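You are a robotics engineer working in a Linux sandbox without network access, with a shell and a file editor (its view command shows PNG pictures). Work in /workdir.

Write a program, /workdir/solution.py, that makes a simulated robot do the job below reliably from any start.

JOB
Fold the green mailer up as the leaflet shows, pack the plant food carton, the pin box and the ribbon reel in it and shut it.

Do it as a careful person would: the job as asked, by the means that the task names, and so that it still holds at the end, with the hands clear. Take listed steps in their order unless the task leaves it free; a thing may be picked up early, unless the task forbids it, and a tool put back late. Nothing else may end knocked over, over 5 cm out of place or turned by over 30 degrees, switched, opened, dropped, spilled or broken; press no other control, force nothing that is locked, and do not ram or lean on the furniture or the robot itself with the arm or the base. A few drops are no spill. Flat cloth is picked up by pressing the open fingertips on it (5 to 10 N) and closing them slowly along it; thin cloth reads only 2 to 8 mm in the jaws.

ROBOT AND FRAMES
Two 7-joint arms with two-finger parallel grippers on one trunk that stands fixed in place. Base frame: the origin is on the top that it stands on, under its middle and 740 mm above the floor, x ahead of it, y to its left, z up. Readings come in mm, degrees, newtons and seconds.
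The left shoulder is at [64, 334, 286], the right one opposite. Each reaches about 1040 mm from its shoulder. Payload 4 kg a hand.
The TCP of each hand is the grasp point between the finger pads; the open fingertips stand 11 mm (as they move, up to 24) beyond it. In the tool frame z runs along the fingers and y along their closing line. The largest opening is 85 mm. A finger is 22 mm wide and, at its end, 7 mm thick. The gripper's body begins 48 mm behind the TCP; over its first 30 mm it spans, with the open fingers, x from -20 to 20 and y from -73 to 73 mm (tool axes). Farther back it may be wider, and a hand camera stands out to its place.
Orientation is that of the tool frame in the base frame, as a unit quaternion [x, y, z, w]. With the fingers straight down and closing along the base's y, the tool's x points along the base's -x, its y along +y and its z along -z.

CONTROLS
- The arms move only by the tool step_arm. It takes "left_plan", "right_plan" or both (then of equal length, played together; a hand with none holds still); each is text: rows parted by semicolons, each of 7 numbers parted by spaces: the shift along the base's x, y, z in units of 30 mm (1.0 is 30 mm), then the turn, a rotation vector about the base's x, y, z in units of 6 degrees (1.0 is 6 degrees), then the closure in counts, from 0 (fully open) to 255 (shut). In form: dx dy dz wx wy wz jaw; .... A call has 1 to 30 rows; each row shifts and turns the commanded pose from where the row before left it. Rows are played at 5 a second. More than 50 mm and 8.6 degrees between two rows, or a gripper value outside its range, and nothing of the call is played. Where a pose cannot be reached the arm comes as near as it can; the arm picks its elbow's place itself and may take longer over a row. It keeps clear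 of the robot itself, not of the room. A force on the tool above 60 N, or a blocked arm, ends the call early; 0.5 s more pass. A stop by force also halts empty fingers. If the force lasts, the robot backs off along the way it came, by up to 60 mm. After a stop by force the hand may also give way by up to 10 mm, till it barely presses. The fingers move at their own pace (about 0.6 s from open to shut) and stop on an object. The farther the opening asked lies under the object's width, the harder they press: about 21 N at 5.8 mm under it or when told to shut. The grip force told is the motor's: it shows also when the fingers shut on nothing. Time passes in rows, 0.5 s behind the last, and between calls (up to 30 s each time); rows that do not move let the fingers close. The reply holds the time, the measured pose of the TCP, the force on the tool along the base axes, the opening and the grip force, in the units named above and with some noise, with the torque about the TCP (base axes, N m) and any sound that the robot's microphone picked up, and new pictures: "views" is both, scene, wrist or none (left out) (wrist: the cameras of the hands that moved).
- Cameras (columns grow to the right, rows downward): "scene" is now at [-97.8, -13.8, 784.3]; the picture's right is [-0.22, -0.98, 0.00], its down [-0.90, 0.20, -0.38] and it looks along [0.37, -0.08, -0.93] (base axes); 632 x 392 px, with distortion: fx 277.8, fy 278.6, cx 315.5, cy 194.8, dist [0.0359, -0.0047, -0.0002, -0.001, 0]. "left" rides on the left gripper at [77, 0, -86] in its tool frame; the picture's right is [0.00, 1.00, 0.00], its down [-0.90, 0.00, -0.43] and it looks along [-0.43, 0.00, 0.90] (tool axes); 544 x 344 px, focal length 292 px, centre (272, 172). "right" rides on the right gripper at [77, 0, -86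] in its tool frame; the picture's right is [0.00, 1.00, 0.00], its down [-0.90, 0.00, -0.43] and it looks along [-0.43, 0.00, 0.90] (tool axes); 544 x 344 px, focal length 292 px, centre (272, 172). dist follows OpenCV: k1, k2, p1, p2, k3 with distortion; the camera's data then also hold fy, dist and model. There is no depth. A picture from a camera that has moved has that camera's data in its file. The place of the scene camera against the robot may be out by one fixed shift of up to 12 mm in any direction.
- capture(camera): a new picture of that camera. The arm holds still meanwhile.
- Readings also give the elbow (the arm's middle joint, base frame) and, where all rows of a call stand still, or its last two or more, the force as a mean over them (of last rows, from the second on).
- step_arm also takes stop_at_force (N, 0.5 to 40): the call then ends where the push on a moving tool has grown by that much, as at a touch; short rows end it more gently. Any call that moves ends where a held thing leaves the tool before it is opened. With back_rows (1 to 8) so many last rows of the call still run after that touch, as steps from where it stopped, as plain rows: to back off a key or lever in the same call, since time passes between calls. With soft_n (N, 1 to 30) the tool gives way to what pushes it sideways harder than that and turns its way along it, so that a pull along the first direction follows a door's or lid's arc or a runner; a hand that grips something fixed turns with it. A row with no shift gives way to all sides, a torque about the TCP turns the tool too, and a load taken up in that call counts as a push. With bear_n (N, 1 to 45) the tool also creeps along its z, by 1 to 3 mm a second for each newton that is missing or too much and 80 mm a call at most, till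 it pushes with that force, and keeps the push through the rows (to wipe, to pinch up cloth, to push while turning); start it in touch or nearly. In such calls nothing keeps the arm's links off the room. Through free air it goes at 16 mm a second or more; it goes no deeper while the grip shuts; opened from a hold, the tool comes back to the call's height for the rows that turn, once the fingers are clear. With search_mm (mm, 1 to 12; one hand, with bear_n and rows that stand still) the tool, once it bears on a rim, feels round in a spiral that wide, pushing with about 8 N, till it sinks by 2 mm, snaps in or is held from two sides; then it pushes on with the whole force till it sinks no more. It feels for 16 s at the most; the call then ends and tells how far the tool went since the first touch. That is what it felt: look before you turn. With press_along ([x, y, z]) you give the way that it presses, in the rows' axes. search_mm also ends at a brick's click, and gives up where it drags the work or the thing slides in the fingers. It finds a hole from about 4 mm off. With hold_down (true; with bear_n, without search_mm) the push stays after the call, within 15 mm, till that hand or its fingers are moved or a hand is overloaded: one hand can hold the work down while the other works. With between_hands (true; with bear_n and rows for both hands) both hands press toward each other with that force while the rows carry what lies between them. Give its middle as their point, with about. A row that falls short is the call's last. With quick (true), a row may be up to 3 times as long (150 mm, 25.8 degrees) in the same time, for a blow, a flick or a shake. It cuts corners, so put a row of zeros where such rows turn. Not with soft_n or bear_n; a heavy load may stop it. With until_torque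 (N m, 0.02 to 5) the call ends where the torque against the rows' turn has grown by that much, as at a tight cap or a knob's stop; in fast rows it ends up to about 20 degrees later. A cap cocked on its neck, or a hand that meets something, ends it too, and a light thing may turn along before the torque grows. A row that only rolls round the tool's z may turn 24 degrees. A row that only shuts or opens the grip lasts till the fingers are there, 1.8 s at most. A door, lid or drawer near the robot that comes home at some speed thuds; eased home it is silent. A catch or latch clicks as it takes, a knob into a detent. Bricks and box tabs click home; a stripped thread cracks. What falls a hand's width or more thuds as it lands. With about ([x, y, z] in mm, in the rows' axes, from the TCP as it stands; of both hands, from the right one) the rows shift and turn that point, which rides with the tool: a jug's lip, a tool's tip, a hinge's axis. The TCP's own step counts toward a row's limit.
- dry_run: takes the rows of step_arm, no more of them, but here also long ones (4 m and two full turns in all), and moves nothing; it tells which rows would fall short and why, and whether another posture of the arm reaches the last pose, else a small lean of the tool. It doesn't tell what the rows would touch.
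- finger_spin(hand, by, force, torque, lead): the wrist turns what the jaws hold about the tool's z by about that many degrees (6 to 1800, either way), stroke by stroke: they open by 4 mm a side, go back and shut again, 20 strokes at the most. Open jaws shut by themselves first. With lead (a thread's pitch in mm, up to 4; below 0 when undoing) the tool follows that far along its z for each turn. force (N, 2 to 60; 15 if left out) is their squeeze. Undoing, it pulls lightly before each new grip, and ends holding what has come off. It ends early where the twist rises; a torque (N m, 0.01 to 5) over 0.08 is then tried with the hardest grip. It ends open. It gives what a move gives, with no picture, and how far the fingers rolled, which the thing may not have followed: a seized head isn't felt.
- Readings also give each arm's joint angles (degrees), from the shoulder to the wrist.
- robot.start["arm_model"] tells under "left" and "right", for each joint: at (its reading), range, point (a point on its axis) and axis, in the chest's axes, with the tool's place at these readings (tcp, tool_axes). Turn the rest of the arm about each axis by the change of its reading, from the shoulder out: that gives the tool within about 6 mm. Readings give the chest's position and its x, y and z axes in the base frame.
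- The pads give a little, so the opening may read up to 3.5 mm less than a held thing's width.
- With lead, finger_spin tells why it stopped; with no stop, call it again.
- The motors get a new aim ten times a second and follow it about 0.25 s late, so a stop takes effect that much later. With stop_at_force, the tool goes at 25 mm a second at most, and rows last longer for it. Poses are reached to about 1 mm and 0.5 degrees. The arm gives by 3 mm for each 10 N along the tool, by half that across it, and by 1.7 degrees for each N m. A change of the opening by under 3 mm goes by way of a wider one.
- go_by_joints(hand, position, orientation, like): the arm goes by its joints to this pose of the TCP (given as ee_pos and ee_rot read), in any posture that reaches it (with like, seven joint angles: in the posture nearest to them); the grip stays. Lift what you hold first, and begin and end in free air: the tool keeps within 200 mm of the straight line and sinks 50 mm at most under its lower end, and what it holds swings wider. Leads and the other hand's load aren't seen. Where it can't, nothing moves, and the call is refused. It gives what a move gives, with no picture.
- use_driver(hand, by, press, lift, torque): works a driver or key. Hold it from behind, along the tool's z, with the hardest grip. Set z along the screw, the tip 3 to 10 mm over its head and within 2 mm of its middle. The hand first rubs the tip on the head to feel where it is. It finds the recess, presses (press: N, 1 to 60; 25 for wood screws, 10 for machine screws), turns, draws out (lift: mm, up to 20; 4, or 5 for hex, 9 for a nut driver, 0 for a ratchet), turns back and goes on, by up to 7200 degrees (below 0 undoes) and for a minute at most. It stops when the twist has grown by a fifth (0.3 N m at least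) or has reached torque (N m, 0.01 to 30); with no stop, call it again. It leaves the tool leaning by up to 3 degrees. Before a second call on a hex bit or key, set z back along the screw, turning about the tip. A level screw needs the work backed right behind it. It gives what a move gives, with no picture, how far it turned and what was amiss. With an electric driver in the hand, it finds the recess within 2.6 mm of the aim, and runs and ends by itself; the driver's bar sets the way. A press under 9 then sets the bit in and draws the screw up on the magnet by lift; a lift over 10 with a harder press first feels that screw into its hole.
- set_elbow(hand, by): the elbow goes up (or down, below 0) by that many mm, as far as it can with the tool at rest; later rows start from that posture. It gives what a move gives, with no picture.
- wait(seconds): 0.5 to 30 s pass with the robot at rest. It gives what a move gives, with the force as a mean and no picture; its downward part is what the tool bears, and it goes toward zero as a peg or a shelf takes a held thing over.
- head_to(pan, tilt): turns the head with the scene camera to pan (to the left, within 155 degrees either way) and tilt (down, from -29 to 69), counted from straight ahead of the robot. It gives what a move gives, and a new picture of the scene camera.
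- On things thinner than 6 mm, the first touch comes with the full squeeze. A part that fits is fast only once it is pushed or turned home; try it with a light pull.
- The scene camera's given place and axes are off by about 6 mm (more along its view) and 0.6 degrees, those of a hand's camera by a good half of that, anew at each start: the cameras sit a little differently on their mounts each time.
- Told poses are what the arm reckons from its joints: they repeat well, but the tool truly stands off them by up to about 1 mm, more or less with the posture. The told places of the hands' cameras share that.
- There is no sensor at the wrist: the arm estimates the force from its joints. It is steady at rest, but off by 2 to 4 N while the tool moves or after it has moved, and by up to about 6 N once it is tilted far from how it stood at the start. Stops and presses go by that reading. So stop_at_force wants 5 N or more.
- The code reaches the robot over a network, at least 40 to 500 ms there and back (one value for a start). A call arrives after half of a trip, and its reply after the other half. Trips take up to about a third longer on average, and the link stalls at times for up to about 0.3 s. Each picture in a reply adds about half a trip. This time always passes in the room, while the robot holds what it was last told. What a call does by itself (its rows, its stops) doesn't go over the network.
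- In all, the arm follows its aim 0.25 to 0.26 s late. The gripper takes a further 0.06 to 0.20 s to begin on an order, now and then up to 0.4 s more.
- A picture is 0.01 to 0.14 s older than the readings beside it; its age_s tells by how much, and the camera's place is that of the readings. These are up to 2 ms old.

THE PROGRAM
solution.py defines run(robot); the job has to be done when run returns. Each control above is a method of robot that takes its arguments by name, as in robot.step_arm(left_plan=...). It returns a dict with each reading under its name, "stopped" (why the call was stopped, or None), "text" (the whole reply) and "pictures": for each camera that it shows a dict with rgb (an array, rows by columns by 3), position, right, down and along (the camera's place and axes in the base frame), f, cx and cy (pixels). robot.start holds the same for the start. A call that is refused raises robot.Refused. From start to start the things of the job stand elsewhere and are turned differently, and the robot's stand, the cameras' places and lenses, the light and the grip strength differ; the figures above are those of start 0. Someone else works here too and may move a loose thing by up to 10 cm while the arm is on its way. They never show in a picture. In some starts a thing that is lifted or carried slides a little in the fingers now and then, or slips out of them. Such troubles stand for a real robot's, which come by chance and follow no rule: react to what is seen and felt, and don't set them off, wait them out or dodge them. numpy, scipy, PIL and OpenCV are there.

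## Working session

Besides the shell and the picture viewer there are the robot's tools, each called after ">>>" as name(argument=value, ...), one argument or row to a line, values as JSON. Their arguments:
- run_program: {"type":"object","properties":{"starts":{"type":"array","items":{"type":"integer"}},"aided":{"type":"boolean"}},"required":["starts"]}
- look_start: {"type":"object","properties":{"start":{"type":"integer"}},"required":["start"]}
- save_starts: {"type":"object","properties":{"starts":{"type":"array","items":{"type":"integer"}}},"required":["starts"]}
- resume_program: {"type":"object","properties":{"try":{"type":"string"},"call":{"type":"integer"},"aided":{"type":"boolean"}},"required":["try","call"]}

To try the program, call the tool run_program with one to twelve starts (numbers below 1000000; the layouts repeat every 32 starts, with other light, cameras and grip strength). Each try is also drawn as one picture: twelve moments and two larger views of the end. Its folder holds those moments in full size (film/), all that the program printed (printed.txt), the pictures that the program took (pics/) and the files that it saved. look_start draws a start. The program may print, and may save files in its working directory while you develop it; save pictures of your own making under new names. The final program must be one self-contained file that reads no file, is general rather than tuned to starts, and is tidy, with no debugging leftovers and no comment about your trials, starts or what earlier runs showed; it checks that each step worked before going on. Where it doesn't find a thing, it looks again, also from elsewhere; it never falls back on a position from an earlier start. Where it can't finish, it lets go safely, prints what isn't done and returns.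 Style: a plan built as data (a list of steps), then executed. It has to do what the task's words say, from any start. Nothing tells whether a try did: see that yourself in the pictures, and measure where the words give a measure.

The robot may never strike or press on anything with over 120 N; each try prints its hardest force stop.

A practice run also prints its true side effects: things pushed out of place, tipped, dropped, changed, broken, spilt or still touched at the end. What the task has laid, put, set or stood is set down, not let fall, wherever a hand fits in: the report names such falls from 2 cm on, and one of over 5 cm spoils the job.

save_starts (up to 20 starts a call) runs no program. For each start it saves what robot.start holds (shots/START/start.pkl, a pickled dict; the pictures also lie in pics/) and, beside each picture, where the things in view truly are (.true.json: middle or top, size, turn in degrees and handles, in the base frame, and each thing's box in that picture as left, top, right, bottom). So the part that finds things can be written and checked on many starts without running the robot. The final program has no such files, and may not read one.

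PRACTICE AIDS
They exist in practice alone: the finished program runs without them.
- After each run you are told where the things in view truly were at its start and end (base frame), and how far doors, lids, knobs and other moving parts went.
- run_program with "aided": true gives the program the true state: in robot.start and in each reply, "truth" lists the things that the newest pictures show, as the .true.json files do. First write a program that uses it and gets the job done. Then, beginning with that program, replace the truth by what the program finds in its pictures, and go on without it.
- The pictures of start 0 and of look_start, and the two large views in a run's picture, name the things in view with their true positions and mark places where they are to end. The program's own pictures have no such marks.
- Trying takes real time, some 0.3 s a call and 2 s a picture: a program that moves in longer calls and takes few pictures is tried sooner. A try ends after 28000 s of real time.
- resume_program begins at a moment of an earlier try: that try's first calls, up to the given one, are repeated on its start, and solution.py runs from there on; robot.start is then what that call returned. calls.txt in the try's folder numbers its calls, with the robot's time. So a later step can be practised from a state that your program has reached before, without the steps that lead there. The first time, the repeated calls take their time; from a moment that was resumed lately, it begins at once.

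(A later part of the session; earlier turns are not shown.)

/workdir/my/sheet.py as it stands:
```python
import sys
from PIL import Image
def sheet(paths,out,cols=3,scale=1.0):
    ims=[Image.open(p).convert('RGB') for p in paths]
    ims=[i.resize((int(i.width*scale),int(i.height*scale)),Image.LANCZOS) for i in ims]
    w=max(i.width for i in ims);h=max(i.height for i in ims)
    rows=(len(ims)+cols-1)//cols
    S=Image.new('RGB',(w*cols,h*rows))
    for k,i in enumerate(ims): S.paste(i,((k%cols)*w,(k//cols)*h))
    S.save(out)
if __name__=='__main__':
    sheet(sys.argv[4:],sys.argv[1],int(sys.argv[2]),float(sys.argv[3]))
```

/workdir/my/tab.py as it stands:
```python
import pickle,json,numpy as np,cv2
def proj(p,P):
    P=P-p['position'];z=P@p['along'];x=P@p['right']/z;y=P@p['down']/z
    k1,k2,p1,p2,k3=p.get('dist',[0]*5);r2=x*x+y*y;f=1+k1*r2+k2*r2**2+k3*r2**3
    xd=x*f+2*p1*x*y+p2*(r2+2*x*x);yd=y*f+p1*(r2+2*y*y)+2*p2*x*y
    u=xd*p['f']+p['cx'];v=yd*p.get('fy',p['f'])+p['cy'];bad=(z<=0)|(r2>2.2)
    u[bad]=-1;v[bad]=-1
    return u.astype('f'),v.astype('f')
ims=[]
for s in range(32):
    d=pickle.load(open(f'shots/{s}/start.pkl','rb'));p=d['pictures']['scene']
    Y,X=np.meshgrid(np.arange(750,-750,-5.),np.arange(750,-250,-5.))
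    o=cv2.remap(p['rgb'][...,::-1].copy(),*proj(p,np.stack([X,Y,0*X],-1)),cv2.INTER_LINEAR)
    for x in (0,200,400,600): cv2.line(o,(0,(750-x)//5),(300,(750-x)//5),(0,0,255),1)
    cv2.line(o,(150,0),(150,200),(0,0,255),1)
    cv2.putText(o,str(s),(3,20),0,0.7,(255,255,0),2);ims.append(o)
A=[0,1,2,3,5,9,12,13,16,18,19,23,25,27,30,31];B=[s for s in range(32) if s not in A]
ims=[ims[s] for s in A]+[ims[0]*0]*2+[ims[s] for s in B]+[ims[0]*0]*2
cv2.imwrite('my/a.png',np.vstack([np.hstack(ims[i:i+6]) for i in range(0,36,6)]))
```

View /workdir/my/a.png

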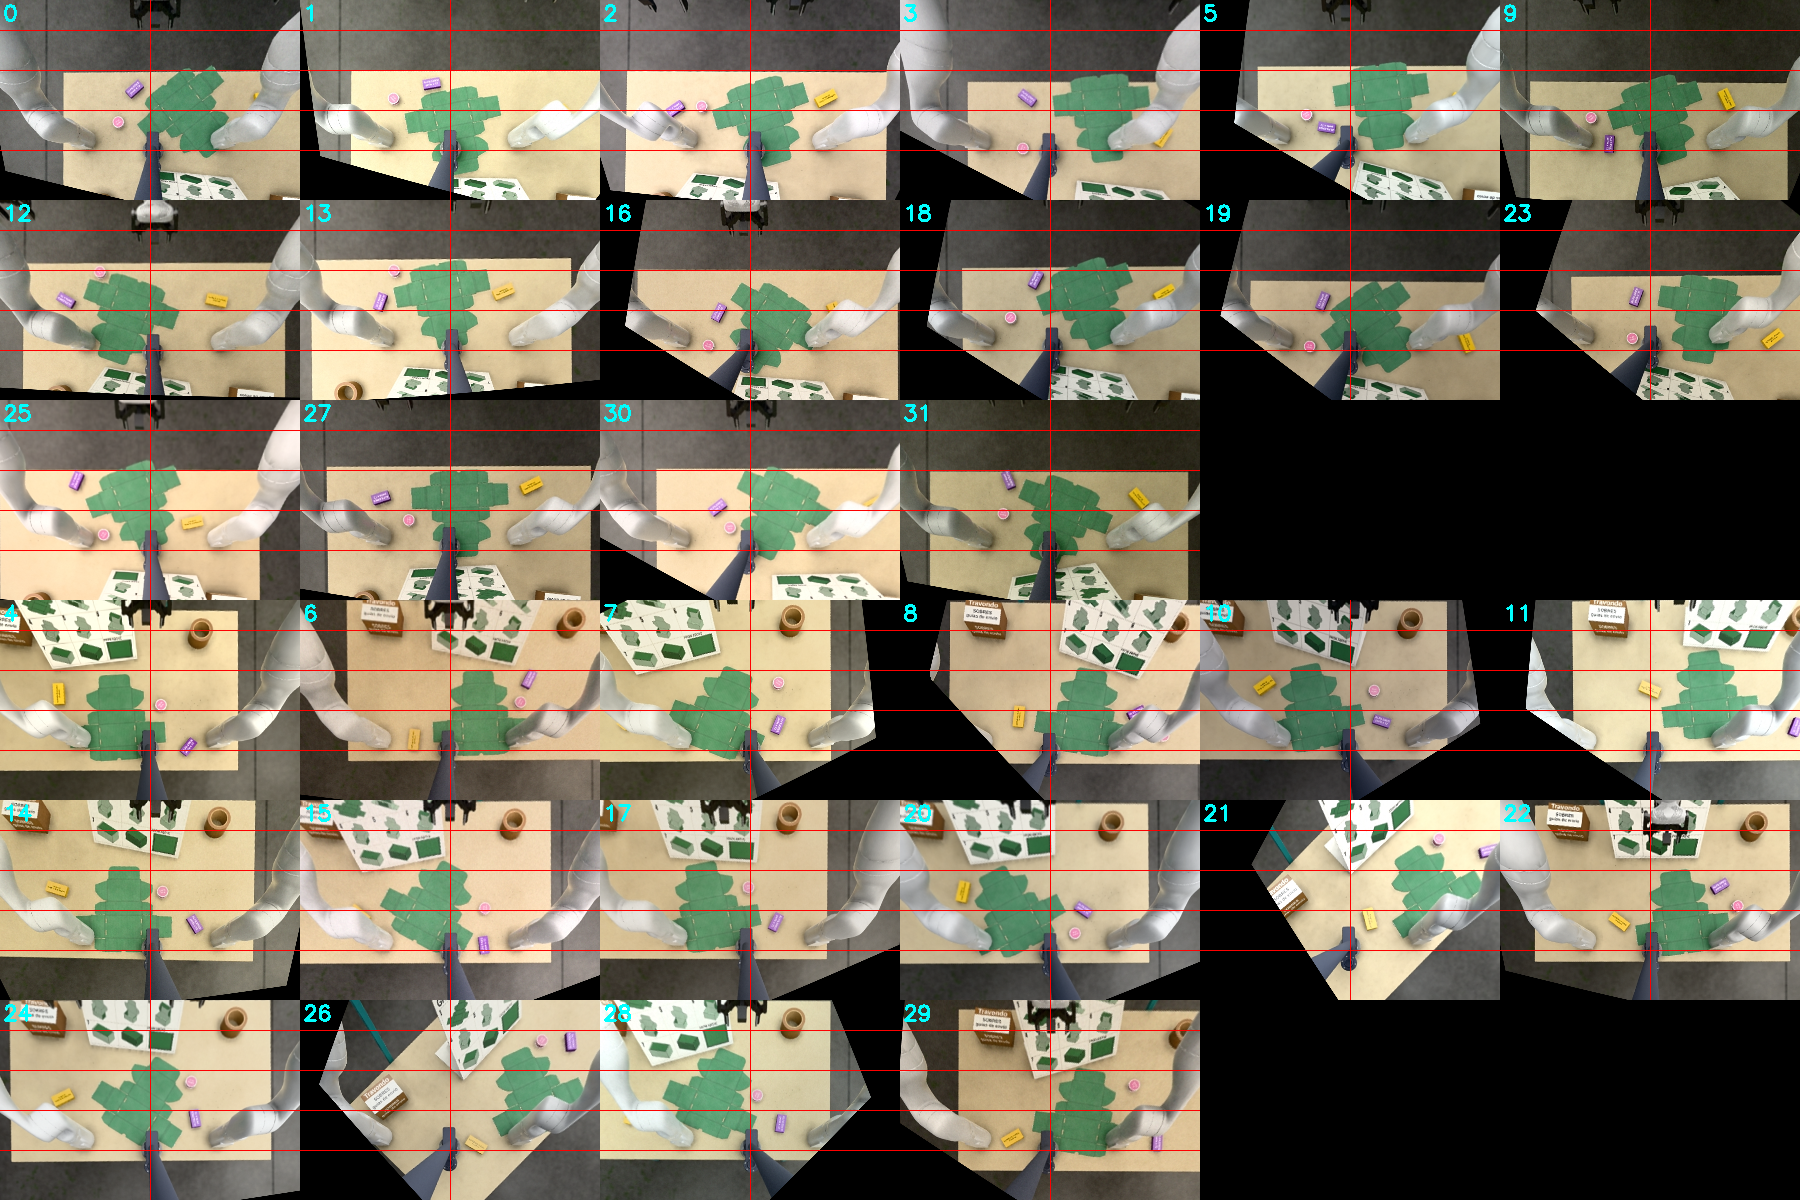

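```bash
cd /workdir && ls runs/027_start27/pics/*.png runs/037_start27/pics/*.png runs/038_start27/pics/*.png runs/039_start27/pics/*.png runs/003_start4/pics/*.png runs/040_start14/pics/*.png | tr '\n' ' '; cat shots/0/pics/000_left.json; python3 -c "
import pickle
d=pickle.load(open('shots/0/start.pkl','rb')); print(d.keys()); print(d['arm_model']['left']); print({k:(v if k!='rgb' else v.shape) for k,v in d['pictures']['scene'].items()})
for s in (1,2,3): 
    d=pickle.load(open(f'shots/{s}/start.pkl','rb')); print([(c,p['f'],p['cx'],p['cy'],p['rgb'].shape,p.get('dist')) for c,p in d['pictures'].items()])
"; python3 -c "import cv2,scipy,numpy;print(cv2.__version__,scipy.__version__,numpy.__version__)"
```

```text
runs/003_start4/pics/000_left.png runs/003_start4/pics/000_right.png runs/003_start4/pics/000_scene.png runs/003_start4/pics/002_left.png runs/003_start4/pics/005_left.png runs/003_start4/pics/007_left.png runs/003_start4/pics/010_left.png runs/003_start4/pics/013_left.png runs/003_start4/pics/015_left.png runs/003_start4/pics/018_right.png runs/003_start4/pics/021_right.png runs/027_start27/pics/000_left.png runs/027_start27/pics/000_right.png runs/027_start27/pics/000_scene.png runs/027_start27/pics/040_scene.png runs/027_start27/pics/069_scene.png runs/027_start27/pics/080_scene.png runs/027_start27/pics/087_left.png runs/027_start27/pics/104_left.png runs/037_start27/pics/080_scene.png runs/037_start27/pics/083_right.png runs/037_start27/pics/112_left.png runs/038_start27/pics/112_right.png runs/038_start27/pics/113_scene.png runs/038_start27/pics/119_right.png runs/038_start27/pics/120_scene.png runs/038_start27/pics/136_right.png runs/038_start27/pics/138_scene.png runs/038_start27/pics/144_scene.png runs/038_start27/pics/153_scene.png runs/039_start27/pics/155_scene.png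 runs/039_start27/pics/156_left.png runs/039_start27/pics/157_scene.png runs/039_start27/pics/168_scene.png runs/039_start27/pics/176_scene.png runs/039_start27/pics/184_left.png runs/039_start27/pics/189_scene.png runs/039_start27/pics/191_scene.png runs/040_start14/pics/000_left.png runs/040_start14/pics/000_right.png runs/040_start14/pics/000_scene.png runs/040_start14/pics/003_scene.png runs/040_start14/pics/020_scene.png runs/040_start14/pics/041_scene.png {"position": [299.3, -10.2, 363.8], "right": [-0.0004, 1.0, -0.0009], "down": [0.9026, 0.0007, 0.4305], "along": [0.4305, -0.0006, -0.9026], "f": 292.2, "cx": 272.0, "cy": 172.0, "age_s": 0.079}dict_keys(['stopped', 'text', 'clock', 'left_ee_pos', 'left_ee_rot', 'left_wrist_force', 'left_torque', 'left_grip_width', 'left_gripper_force', 'left_joint angles', 'left_elbow', 'right_ee_pos', 'right_ee_rot', 'right_wrist_force', 'right_torque', 'right_grip_width', 'right_gripper_force', 'right_joint angles', 'right_elbow', 'chest position', 'chest axes', 'head pan, tilt', 'pictures', 'arm_model'])
{'at': [46.7, 22.66, -0.33, 83.39, 0.13, 73.9, 132.94], 'range': [[-175.0, 175.0], [-126.0, 126.0], [-175.0, 175.0], [2.0, 145.0], [-175.0, 175.0], [-117.0, 117.0], [-175.0, 175.0]], 'point': [[60.0, 330.0, -128.3], [63.9, 333.7, 0.0], [124.1, 279.1, 194.2], [175.1, 215.8, 388.3], [306.9, 64.8, 330.7], [376.2, -9.8, 301.4], [376.1, -10.0, 134.0]], 'axis': [[0.0, 0.0, -1.0], [0.7277, 0.6859, 0.0], [0.2642, -0.2803, 0.9228], [0.7314, 0.682, -0.0022], [0.655, -0.7033, -0.2765], [0.7318, 0.6815, -0.0001], [0.0005, -0.0006, -1.0]], 'slides': [False, False, False, False, False, False, False], 'tcp': [376.2, -10.1, -8.1], 'tool_axes': [[-1.0, -0.0004, -0.0005], [-0.0004, 1.0, -0.0006], [0.0005, -0.0006, -1.0]]}
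{'position': array([-97.8, -13.8, 784.3]), 'right': array([-0.2166, -0.9763,  0.    ]), 'down': array([-0.9043,  0.2006, -0.3767]), 'along': array([ 0.3678, -0.0816, -0.9263]), 'f': 277.8, 'cx': 315.5, 'cy': 194.8, 'fy': 278.6, 'dist': array([ 0.0359, -0.0047, -0.0002, -0.001 ,  0.    ]), 'model': 'radial', 'age_s': 0.075, 'rgb': (392, 632, 3)}
[('scene', 309.7, 315.5, 194.8, (392, 632, 3), array([ 0.0359, -0.0047, -0.0002, -0.001 ,  0.    ])), ('right', 292.2, 272.0, 172.0, (344, 544, 3), None), ('left', 292.2, 272.0, 172.0, (344, 544, 3), None)]
[('scene', 292.7, 315.5, 194.8, (392, 632, 3), array([ 0.0359, -0.0047, -0.0002, -0.001 ,  0.    ])), ('right', 292.2, 272.0, 172.0, (344, 544, 3), None), ('left', 292.2, 272.0, 172.0, (344, 544, 3), None)]
[('scene', 233.5, 315.5, 194.8, (392, 632, 3), array([ 0.0359, -0.0047, -0.0002, -0.001 ,  0.    ])), ('right', 292.2, 272.0, 172.0, (344, 544, 3), None), ('left', 292.2, 272.0, 172.0, (344, 544, 3), None)]
4.12.0 1.16.1 2.3.5
```

```bash
cd /workdir && python3 my/sheet.py my/a.png 3 1 runs/003_start4/pics/013_left.png runs/003_start4/pics/018_right.png runs/027_start27/pics/040_scene.png runs/027_start27/pics/069_scene.png runs/027_start27/pics/087_left.png runs/038_start27/pics/119_right.png runs/038_start27/pics/138_scene.png runs/039_start27/pics/156_left.png runs/039_start27/pics/189_scene.png
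```

```text
(no output)
```

View /workdir/my/a.png

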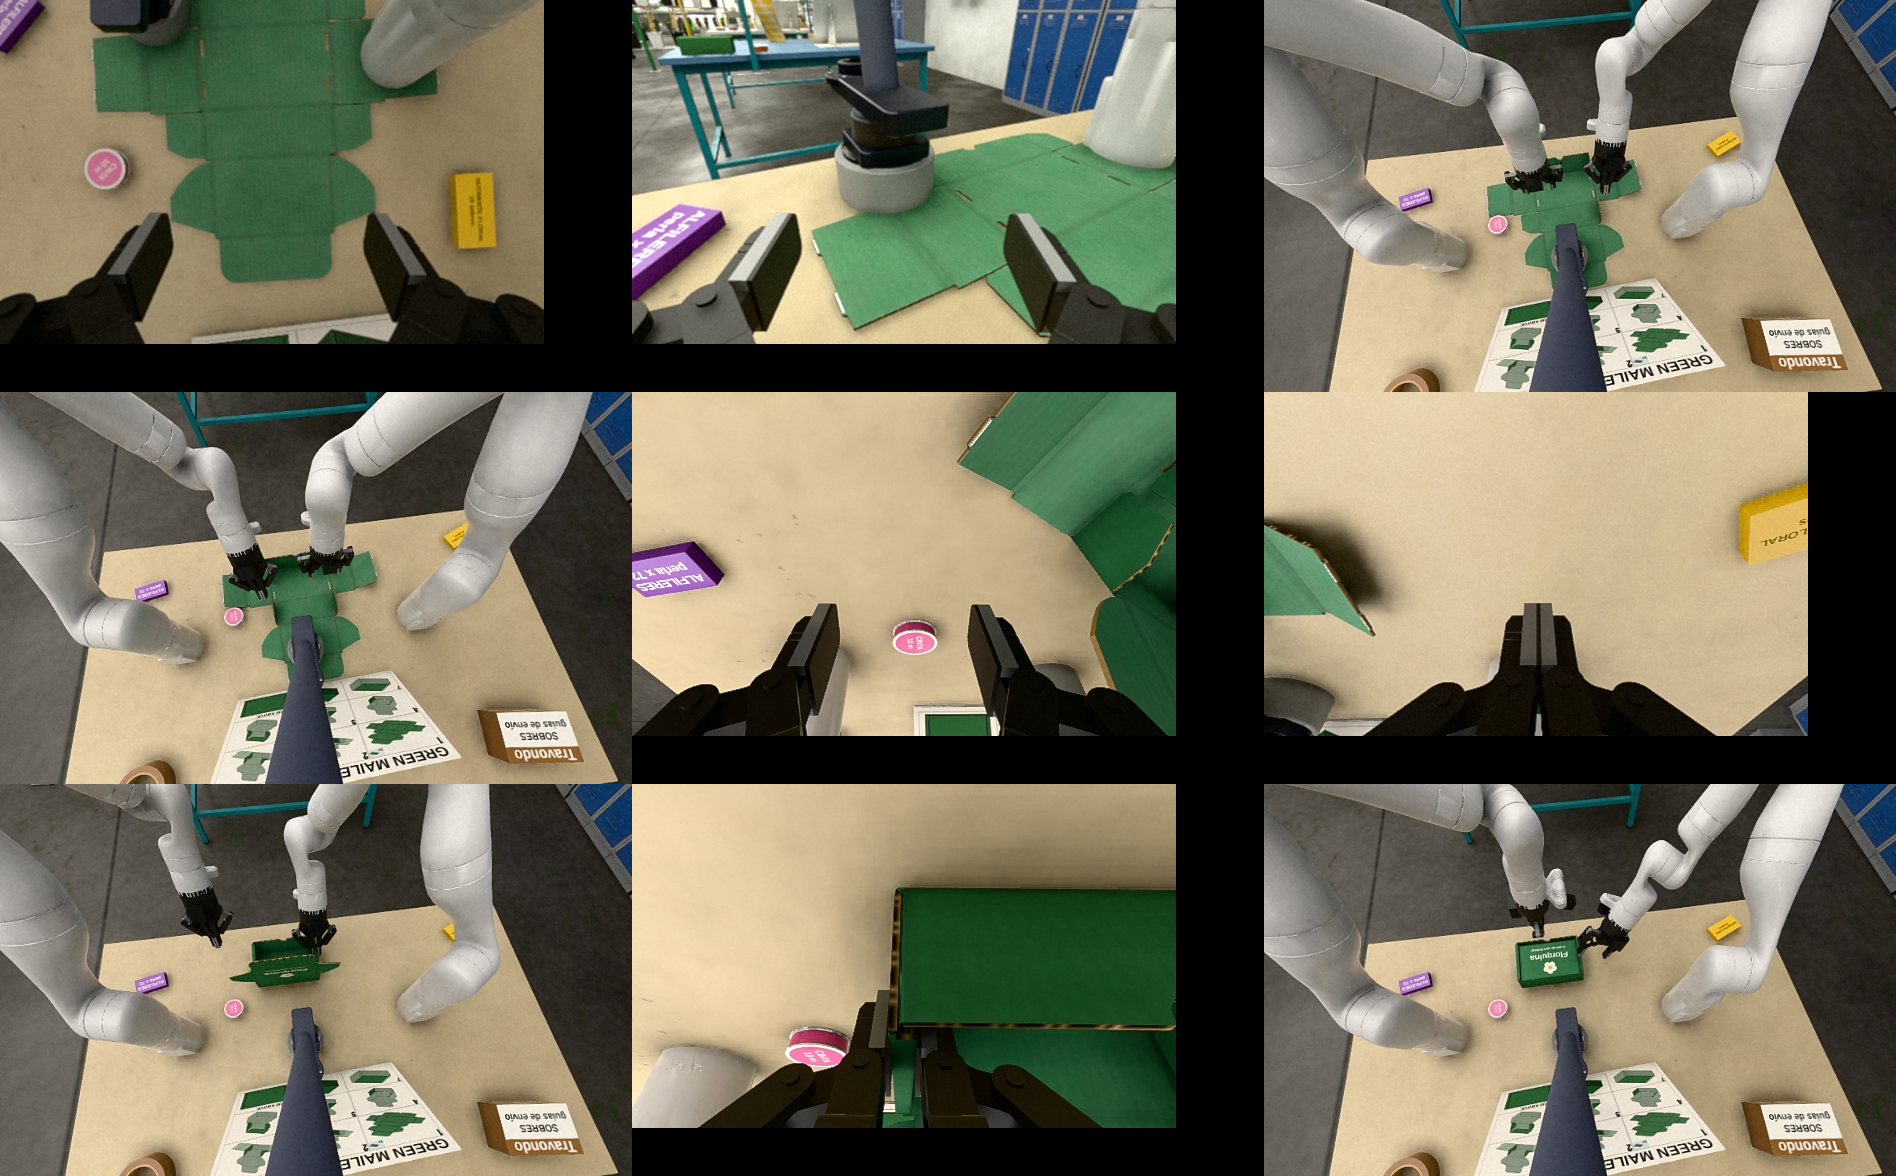

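```bash
cd /workdir && cat > my/col.py <<'E'
import pickle,json,numpy as np,cv2
exec(open('my/tab.py').read().split('ims=[]')[0])
def hsv(c): 
    h=cv2.cvtColor(np.float32([[c]])/255,cv2.COLOR_RGB2HSV)[0,0]; return '%3d/%2d/%2d'%(h[0],h[1]*99,h[2]*99)
for s in range(32):
    d=pickle.load(open(f'shots/{s}/start.pkl','rb'));p=d['pictures']['scene'];im=p['rgb']
    T={t['name']:t for t in json.load(open(f'shots/{s}/pics/000_scene.true.json'))['things']}
    f=im.astype(float);R,G,B=f[...,0],f[...,1],f[...,2]
    m=(R>=G)&(G>B)&((R-B)/(R+1)>.08)&((R-B)/(R+1)<.5)&(R>90)
    t=np.median(f[m],0);o='%2d T %s %s sat%2d'%(s,t.astype(int),hsv(t),100*(R[m]>=254).mean())
    for n,z in(('green mailer',3),('plant food carton',16),('pin box',16),('ribbon reel',16)):
        if n not in T: o+=' | '+' '*19; continue
        c=T[n]['centre'];P=np.array([[c[0]+a,c[1]+b,z] for a in range(-14,15,4) for b in range(-14,15,4)],float)
        u,v=proj(p,P);k=np.median(f[v.round().astype(int),u.round().astype(int)],0)
        o+=' | '+hsv(k)+' '+hsv(k/t*[200,178,138])
    print(o)
E
python3 my/col.py; grep -o '^[0-9]* [a-z ]*\|@=[^ ]*' runs/027_start27/log.txt | tr '\n' ' ' | sed 's/ t / /g' | cut -c1-2500
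```

```text
 0 T [202 185 150]  40/25/78 sat 0 | 141/40/56 135/39/54 | 120/ 1/64  46/ 7/63 | 286/22/79 306/20/74 | 338/33/96 345/35/95
 1 T [230 214 167]  44/27/89 sat18 | 135/38/71 131/36/59 |   0/ 0/99   7/ 4/86 | 276/28/95 285/27/78 | 333/26/97 338/29/85
 2 T [236 213 178]  36/24/91 sat25 | 142/36/66 132/35/55 |  47/64/98  47/67/83 | 281/31/91 297/26/71 |  16/17/97  26/24/82
 3 T [206 187 154]  38/24/79 sat 0 | 141/38/57 132/36/54 |  17/ 6/76  32/13/74 | 276/27/82 291/22/73 | 341/30/91 351/31/88
 4 T [189 174 133]  43/29/73 sat 4 | 129/40/55 127/38/57 |  46/81/99  45/82/104 | 290/39/67 293/40/70 | 342/30/97 342/32/103
 5 T [196 186 152]  46/22/76 sat 0 | 143/42/60 134/39/57 | 190/ 4/92  38/ 6/89 | 262/34/74 276/31/68 | 324/30/87 337/34/88
 6 T [193 171 133]  37/30/74 sat 0 | 120/32/54 120/33/56 |  38/59/88  39/59/91 | 325/22/81 325/22/84 | 351/33/88 351/33/91
 7 T [221 202 153]  43/30/85 sat 0 | 129/38/62 129/37/54 |  55/ 6/92  32/ 6/83 | 283/30/83 285/32/75 | 341/31/95 340/33/86
 8 T [188 167 134]  36/28/72 sat 0 | 138/38/56 134/38/60 |  43/69/93  43/70/99 | 306/30/67 312/30/72 |  11/ 2/75  40/ 5/80
 9 T [167 157 119]  47/28/64 sat 0 | 134/45/45 133/42/51 |  48/89/83  45/89/100 | 278/52/51 281/53/59 | 341/37/87 341/40/104
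10 T [175 159 133]  37/23/67 sat 0 | 145/42/44 136/40/49 |  48/88/78  47/89/89 | 274/31/69 289/26/71 | 337/31/83 348/32/95
11 T [238 225 184]  45/22/92 sat16 | 141/39/66 131/36/52 |  46/44/99  41/49/83 | 287/26/82 312/27/65 |                    
12 T [188 169 132]  39/29/72 sat 0 | 133/38/57 132/37/60 |  45/68/89  44/69/95 | 283/30/84 286/29/87 | 357/21/93 358/22/99
13 T [202 183 145]  39/27/78 sat11 | 134/37/66 130/36/64 |  43/58/96  42/59/95 | 280/31/92 286/29/87 | 339/27/97 344/28/96
14 T [207 189 142]  43/31/80 sat 0 | 127/37/59 128/35/56 |  42/63/90  40/63/87 | 284/34/79 284/36/76 | 347/30/90 343/32/87
15 T [153 143 135]  26/11/59 sat 1 | 136/35/65 109/39/81 |  31/18/86  38/36/113 | 283/39/85 319/35/99 | 341/29/97   6/37/127
16 T [216 192 153]  37/28/83 sat 0 | 132/35/59 129/35/54 |  34/ 5/91  42/ 8/84 | 282/36/80 285/35/72 | 342/37/90 345/37/83
17 T [199 179 140]  39/29/77 sat 0 | 131/35/56 129/35/56 |                     | 330/13/71 336/14/71 |  16/23/81  16/24/82
18 T [169 156 125]  42/25/65 sat 0 | 142/45/49 137/43/56 |  52/82/77  50/83/92 | 271/29/82 282/26/91 | 332/35/92 339/37/109
19 T [163 147 117]  39/27/63 sat 0 | 139/43/45 136/42/54 |  47/91/79  46/92/97 | 278/34/67 283/32/79 | 335/48/85 338/48/104
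20 T [206 190 157]  40/23/79 sat 0 | 142/42/53 133/40/50 |  47/83/83  45/84/81 | 280/24/79 304/20/70 | 335/31/92 346/34/89
21 T [234 217 179]  41/23/90 sat16 |  70/ 4/66  45/13/56 |  51/42/99  48/48/84 | 309/ 7/69 358/10/59 | 353/15/85   8/22/73
22 T [192 174 138]  39/27/74 sat 0 | 136/40/56 133/39/57 |  44/71/96  43/72/100 | 292/24/77 301/23/78 | 335/37/95 339/38/99
23 T [185 166 128]  39/30/71 sat 0 | 133/41/51 133/40/54 |  45/82/92  45/82/99 | 283/34/71 284/34/77 | 346/37/85 345/38/92
24 T [217 201 165]  41/23/84 sat 0 | 139/38/62 130/36/55 |  46/74/86  44/76/80 | 274/30/86 290/26/72 | 335/27/92 347/29/84
25 T [212 192 158]  37/25/82 sat24 | 132/35/67 123/34/62 |  43/60/99  43/63/93 | 290/34/92 303/31/82 | 337/35/97 345/36/91
26 T [206 190 156]  40/24/79 sat 0 |  82/ 4/62  51/11/59 |  42/44/90  40/49/87 | 274/28/89 291/24/78 | 336/26/88 348/29/85
27 T [184 165 129]  39/29/71 sat 0 | 134/39/53 132/38/58 |  46/79/88  45/80/95 | 283/33/70 285/33/75 | 341/38/92 342/38/100
28 T [215 205 167]  47/22/83 sat 0 | 140/41/63 130/36/55 | 169/ 3/95  37/ 8/85 | 271/29/82 292/25/67 | 335/23/88 349/28/81
29 T [176 159 125]  39/28/68 sat 0 | 128/38/50 125/37/56 |  42/72/90  42/72/102 | 304/21/74 311/22/84 | 345/36/86 347/37/98
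30 T [183 170 151]  35/17/71 sat12 | 133/34/68 113/36/71 |  36/10/85  40/24/93 | 282/33/90 314/29/88 | 343/27/98   4/33/107
31 T [166 153 114]  44/31/64 sat 0 | 128/43/46 129/41/54 |  48/88/78  46/88/94 | 288/24/68 288/27/83 | 344/38/85 341/40/102
1 ready @=252,-53,2,93,0 2 shove 3 hold 4 drag @=213,-10,2,93,0 5 up 6 aside 7 hold 8 press 9 front feel 10 front lift 11 fold 13 back 14 ear 15 ear 17 back 18 up 19 inner feel 20 inner lift 21 up 22 bear feel 23 bear lift 24 bear fold 26 bear back 28 up 29 see  30 aside 31 hold 32 press 33 press 34 ear 35 ear 37 back 38 up 39 upright 40 back 41 inner feel 42 inner lift 43 up 44 bear feel 45 bear lift 46 bear fold 48 bear back 50 up 51 see  52 aside 53 pinch @=211,-9,2,92,0 54 carry @=304,-141,2,90,0 55 let go 56 hold 57 press 58 behind 59 raise @=306,-140,2,89,0 60 see  61 up 62 take 63 off 64 carry 65 down 66 see   @=275,-44,2,57,0 67 under 68 wall 69 over 70 over @=272,-45,2,59,0 71 down 72 down 73 deeper 74 deeper 75 deeper 76 deeper 77 deeper 78 deeper 79 deeper 80 pinch @=274,-44,2,58,0 81 see   
```

```bash
cd /workdir && for r in 027_start27 040_start14 039_start27; do grep -o '^[0-9]* [a-z ]*\|[lr] ([^)]*) e\|q([^)]*)' runs/$r/log.txt | tr '\n' ' ' | sed 's/ t / /g; s/ e / /g' | cut -c1-1500; echo; done; python3 -c "
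import pickle
for s in range(32):
    d=pickle.load(open(f'shots/{s}/start.pkl','rb')); print(s,[ (list(map(int,d[h+'_ee_pos'])),list(map(int,d[h+'_joint angles']))) for h in('left','right')])
" | head -32
```

```text
1 ready l (345,-165,318) q(-13,97,1,78,-6) r (-254,-135,319) q(-26,97,3,78,-8) 2 shove l (401,-59,119) q(-11,117,5,64,-4) r (-420,-31,121) q(-20,110,18,68,6) 3 hold r (0,9,3) q(-14,128,28,18,-81) 4 drag r (-1,7,2) q(-15,120,25,24,-90) 5 up r (31,20,100) q(-24,116,17,40,-83) 6 aside r (-150,-142,131) q(-26,116,11,46,-39) 7 hold l (66,34,2) q(-11,133,15,15,-83) 8 press l (67,34,2) q(-10,133,15,14,-83) 9 front feel r (-21,-136,-1) q(-17,111,22,30,-64) 10 front lift r (-22,-103,58) q(-20,114,18,37,-64) 11 fold r (-66,-23,33) q(-37,130,3,21,-38) 13 back r (-69,-87,93) q(-42,117,2,41,-35) 14 ear r (-128,-40,36) q(-29,128,16,32,-54) 15 ear r (-61,-45,36) q(-28,120,14,36,-60) 17 back r (-105,-31,36) q(-29,127,16,32,-58) 18 up r (-104,-31,111) q(-36,122,8,46,-52) 19 inner feel r (-241,-2,3) q(-24,134,16,32,-34) 20 inner lift r (-198,-1,65) q(-33,129,8,44,-36) 21 up r (-205,-1,103) q(-36,127,5,52,-32) 22 bear feel r (-147,75,5) q(-30,132,6,32,-44) 23 bear lift r (-120,74,50) q(-35,129,1,41,-45) 24 bear fold r (-60,76,21) q(-36,128,-2,30,-43) 26 bear back r (-103,69,98) q(-44,129,-5,44,-39) 28 up l (67,33,111) q(-24,127,7,38,-76) r (-104,71,96) q(-44,129,-5,44,-39) 29 see  30 aside l (151,-140,131) q(-18,118,7,45,-42) 31 hold r (-66,32,3) q(-13,136,22,13,-82) 32 press r (-65,32,2) q(-12,136,22,13,-82) 33 press r (-66,32,2) q(-12,136,22,12,-82) 34 ear l (129,-38,35) q(-19,129,6,30,-50) 35 ear l (61,-44,36) q(-18,119,4,35,-56) 37 back l (105,-29,36) q(-19,127,4,30,-53) 38 up l (105,-29,11

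1 ready l (400,300,319) q(-9,97,1,78,-6) r (400,-300,320) q(28,98,-2,78,-2) 2 see  3 down l (270,231,7) q(-12,122,1,42,-19) r (251,51,7) q(11,94,-31,59,-26) 4 drag  l (270,269,6) q(-11,124,3,41,-14) r (251,91,7) q(11,87,-31,62,-30) 5 up l (270,270,41) q(-12,123,2,47,-14) r (250,91,41) q(11,87,-30,66,-32) 6 down l (270,230,6) q(-12,122,1,42,-18) r (200,62,7) q(10,99,-33,55,-28) 7 drag  l (327,230,7) q(-11,111,2,50,-17) r (258,63,7) q(11,91,-31,61,-27) 8 up l (330,230,41) q(-12,111,1,54,-17) r (260,61,41) q(12,91,-29,64,-29) 9 down l (180,211,6) q(-15,137,-4,29,-23) r (200,52,7) q(10,101,-33,54,-27) 10 drag  l (265,211,6) q(-13,121,0,42,-20) r (288,54,6) q(11,88,-30,64,-25) 11 up l (269,210,41) q(-14,121,-1,47,-20) r (290,51,41) q(12,88,-28,67,-27) 12 down l (189,221,7) q(-14,136,-2,30,-22) r (200,62,7) q(9,99,-33,55,-29) 13 drag  l (249,221,7) q(-13,125,-1,39,-20) r (260,62,7) q(11,91,-30,61,-27) 14 up l (249,220,41) q(-14,125,-2,45,-20) r (260,62,41) q(12,91,-30,65,-28) 15 see  16 down l (233,253,6) q(-11,130,1,36,-16) r (335,95,7) q(12,73,-28,72,-29) 17 drag  l (325,258,7) q(-11,113,3,49,-14) r (242,91,7) q(11,89,-32,61,-30) 18 up l (328,257,41) q(-12,112,2,54,-14) r (240,92,41) q(12,88,-30,65,-32) 19 down l (233,253,6) q(-12,130,1,36,-17) r (336,95,7) q(13,73,-29,72,-29) 20 drag  l (321,260,6) q(-10,113,3,50,-14) r (248,92,7) q(11,89,-31,61,-30) 21 up l (328,257,41) q(-11,112,2,54,-14) r (240,91,41) q(11,88,-30,65,-33) 22 down l (333,254,7) q(-10,111,2,50,-14) r (235,94,7) 

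122 see   123 see  124 seat r (-87,-24,75) q(-8,106,-13,58,-30) 125 off r (-89,-24,89) q(-8,106,-13,60,-31) 126 take wall r (-91,-25,43) q(-8,108,-14,53,-29) 127 let wall l (169,-51,126) q(-6,112,-7,65,-17) 128 wing feel l (146,76,124) q(-11,125,-14,62,-20) 129 wing lift l (117,25,123) q(-10,114,-13,67,-22) 130 wing fold l (47,38,122) q(-12,109,-16,67,-30) 131 wing fold l (39,64,123) q(-14,112,-18,64,-32) 132 wing back l (130,2,122) q(-9,112,-11,69,-20) 133 see  134 let wall r (-171,-49,125) q(-5,109,-10,66,-22) 135 lean on r (-127,0,52) q(-43,142,-50,6,31) 136 press r (-127,0,52) q(-44,143,-49,5,32) 137 above l (27,76,215) q(-40,116,4,60,16) 138 bend l (26,77,191) q(-34,100,-16,83,49) 139 unbend l (26,18,251) q(-34,93,-11,88,44) 140 see  141 behind l (11,100,172) q(-39,117,-1,55,20) 142 wipe l (11,45,170) q(-36,116,6,54,20) 143 wipe l (11,-40,137) q(-31,114,15,48,22) 144 tuck in l (11,-24,112) q(-35,104,4,60,38) 145 enter l (11,-29,95) q(-35,98,2,65,42) 146 push l (11,-25,77) q(-24,120,18,36,17) 147 push l (11,-24,73) q(-24,120,19,35,16) 148 see   149 off l (11,-40,101) q(-26,117,16,42,21) 150 press l (11,-41,67) q(-23,119,19,36,18) 151 off l (11,-40,141) q(-28,113,13,49,24) 152 see  154 see  

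0 [([376, -10, 277], [46, 22, 0, 83, 0, 73, 132]), ([405, -412, 324], [52, 22, 92, 97, -23, 83, -136])]
1 [([433, 154, 334], [-1, 17, -36, 84, 10, 81, 144]), ([455, -296, 287], [-44, 39, -87, 93, 39, 85, 135])]
2 [([382, 257, 329], [-51, 29, -96, 97, 29, 86, 131]), ([448, -102, 253], [10, 25, -30, 88, 13, 70, 137])]
3 [([541, -41, 316], [38, 44, 3, 37, -2, 97, 143]), ([407, -430, 298], [46, 23, 87, 100, -23, 79, -134])]
4 [([426, 619, 273], [-29, 23, 14, 83, -5, 73, -136]), ([375, 7, 274], [46, 22, 0, 84, 0, 73, 133])]
5 [([376, -14, 269], [34, 24, -19, 83, 8, 73, 125]), ([443, -456, 292], [17, 17, 48, 94, -13, 74, -147])]
6 [([376, -9, 271], [46, 22, 0, 84, 0, 72, 132]), ([449, -603, 236], [-21, 26, 20, 86, -9, 68, -136])]
7 [([406, 477, 278], [6, 12, 37, 100, -7, 70, -147]), ([372, 55, 324], [52, 25, 3, 69, -1, 84, 130])]
8 [([543, -3, 287], [28, 41, -15, 50, 10, 88, 140]), ([413, -628, 277], [-32, 22, 11, 84, -4, 74, -135])]
9 [([430, 161, 274], [0, 18, -31, 93, 10, 70, 145]), ([429, -163, 340], [-8, 17, -44, 84, 12, 83, 143])]
10 [([422, 459, 291], [27, 17, 62, 97, -15, 74, -142]), ([376, -4, 289], [43, 21, -3, 83, 1, 75, 133])]
11 [([368, -73, 341], [55, 27, 5, 64, -2, 88, 129]), ([505, -556, 280], [-4, 30, 38, 76, -18, 79, -137])]
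12 [([460, 472, 237], [17, 25, 52, 97, -21, 68, -138]), ([376, -3, 237], [45, 23, 0, 90, 0, 66, 134])]
13 [([465, 445, 307], [8, 17, 32, 88, -9, 77, -154]), ([372, -51, 330], [34, 15, -10, 84, 2, 80, 135])]
14 [([472, 585, 253], [-15, 27, 26, 82, -12, 72, -137]), ([375, 3, 285], [44, 21, -2, 83, 1, 74, 132])]
15 [([468, 554, 262], [-4, 25, 37, 86, -16, 73, -136]), ([375, 7, 294], [46, 21, 0, 81, 0, 76, 133])]
16 [([376, -5, 238], [44, 24, -3, 88, 1, 67, 131]), ([411, -636, 316], [-27, 22, 20, 78, -7, 81, -131])]
17 [([465, 519, 311], [0, 21, 38, 82, -13, 80, -141]), ([371, 60, 267], [51, 27, 0, 77, 0, 75, 128])]
18 [([374, -42, 325], [51, 24, 3, 71, -1, 83, 131]), ([401, -482, 302], [13, 11, 45, 97, -8, 74, -145])]
19 [([372, -52, 327], [54, 25, 6, 70, -2, 84, 131]), ([389, -491, 293], [2, 9, 34, 99, -5, 72, -146])]
20 [([433, 453, 293], [27, 18, 62, 96, -16, 75, -142]), ([370, 66, 323], [51, 26, 0, 68, 0, 84, 128])]
21 [([542, -38, 321], [37, 44, 0, 37, 0, 98, 142]), ([373, -557, 341], [-19, 10, 20, 88, -3, 81, -139])]
22 [([373, -47, 235], [47, 28, -4, 83, 2, 69, 128]), ([417, -630, 249], [-33, 24, 10, 86, -4, 69, -135])]
23 [([374, -39, 262], [37, 27, -19, 80, 9, 73, 122]), ([414, -542, 283], [-5, 17, 34, 93, -10, 72, -138])]
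24 [([460, 287, 260], [-40, 33, -74, 95, 33, 76, 140]), ([445, -111, 275], [7, 23, -32, 86, 12, 73, 138])]
25 [([513, 498, 286], [7, 29, 45, 79, -20, 80, -141]), ([374, 32, 273], [48, 24, 0, 80, 0, 74, 130])]
26 [([451, -84, 294], [46, 37, 0, 55, 0, 87, 133]), ([397, -591, 333], [-25, 15, 16, 83, -4, 81, -137])]
27 [([428, 168, 261], [-9, 21, -45, 96, 15, 69, 140]), ([522, -271, 289], [-27, 34, -60, 80, 29, 82, 147])]
28 [([503, 528, 269], [-1, 28, 37, 81, -17, 76, -140]), ([372, 44, 281], [50, 25, 0, 77, 0, 76, 130])]
29 [([375, -26, 255], [36, 26, -18, 83, 8, 71, 124]), ([514, -549, 239], [-5, 31, 34, 80, -18, 73, -139])]
30 [([375, -25, 262], [46, 24, -3, 83, 1, 72, 130]), ([459, -595, 270], [-18, 25, 23, 81, -10, 74, -137])]
31 [([441, 130, 291], [6, 20, -29, 87, 10, 75, 142]), ([445, -310, 269], [-48, 41, -90, 97, 42, 84, 133])]
```

```bash
cd /workdir && python3 my/geom.py | cut -c1-150
```

```text
back wall {'centre': [0.0, 91.2, 2.0], 'pivot': [0.0, 56.5, 2.0], 'axis': [1.0, -0.0, 0.0]}
front wall {'centre': [-0.0, -90.9, 2.0], 'pivot': [0.1, -56.6, 2.0], 'axis': [-1.0, 0.0, 0.0]}
inside {'top': [0.1, 4.0, 3.0]}
left back ear {'centre': [-115.0, 89.5, 2.0], 'pivot': [-89.8, 91.6, 2.0], 'axis': [-0.0, 1.0, 0.0], 'h': [-134.5, 85.7, 2.0]}
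left front ear {'centre': [-115.2, -89.8, 2.0], 'pivot': [-90.0, -91.7, 2.0], 'axis': [0.0, 1.0, 0.0], 'h': [-134.4, -85.8, 2.0]}
left inner wall {'centre': [-203.1, 0.1, 2.0], 'pivot': [-169.2, 0.2, 2.0], 'axis': [0.0, 1.0, 0.0], 'h': [-229.3, 0.1, 2.0]}
left lid wing {'centre': [-107.6, 180.4, 2.0], 'pivot': [-81.9, 178.9, 2.0], 'axis': [-0.0, 1.0, 0.0], 'h': [-133.9, 191.2, 2.0]}
left outer wall {'centre': [-128.0, 0.0, 2.0], 'pivot': [-93.2, 0.0, 2.0], 'axis': [0.0, 1.0, 0.0]}
left wall top {'centre': [-165.8, 0.0, 2.0], 'pivot': [-162.3, 0.2, 2.0], 'axis': [0.0, 1.0, 0.0]}
lid {'centre': [-0.0, 180.6, 2.0], 'pivot': [0.1, 125.6, 2.0], 'axis': [1.0, 0.0, 0.0]}
right back ear {'centre': [115.1, 89.7, 2.0], 'pivot': [89.8, 91.9, 2.0], 'axis': [0.0, -1.0, 0.0], 'h': [134.2, 85.8, 2.0]}
right front ear {'centre': [115.1, -89.7, 2.0], 'pivot': [89.8, -91.9, 2.0], 'axis': [-0.0, -1.0, 0.0], 'h': [134.3, -86.0, 2.0]}
right inner wall {'centre': [203.1, 0.1, 2.0], 'pivot': [169.1, 0.0, 2.0], 'axis': [0.0, -1.0, 0.0], 'h': [229.2, 0.1, 2.0]}
right lid wing {'centre': [107.6, 180.5, 2.0], 'pivot': [81.9, 178.8, 2.0], 'axis': [0.0, -1.0, 0.0], 'h': [134.0, 191.3, 2.0]}
right outer wall {'centre': [128.0, -0.1, 2.0], 'pivot': [93.2, 0.0, 2.0], 'axis': [0.0, -1.0, 0.0]}
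right wall top {'centre': [165.8, 0.1, 2.0], 'pivot': [162.2, 0.0, 2.0], 'axis': [0.0, -1.0, 0.0]}
tuck flap {'centre': [-0.1, 266.3, 2.0], 'pivot': [-0.1, 235.2, 2.0], 'axis': [1.0, 0.0, 0.0], 'h': [-0.1, 289.4, 2.0]}
```

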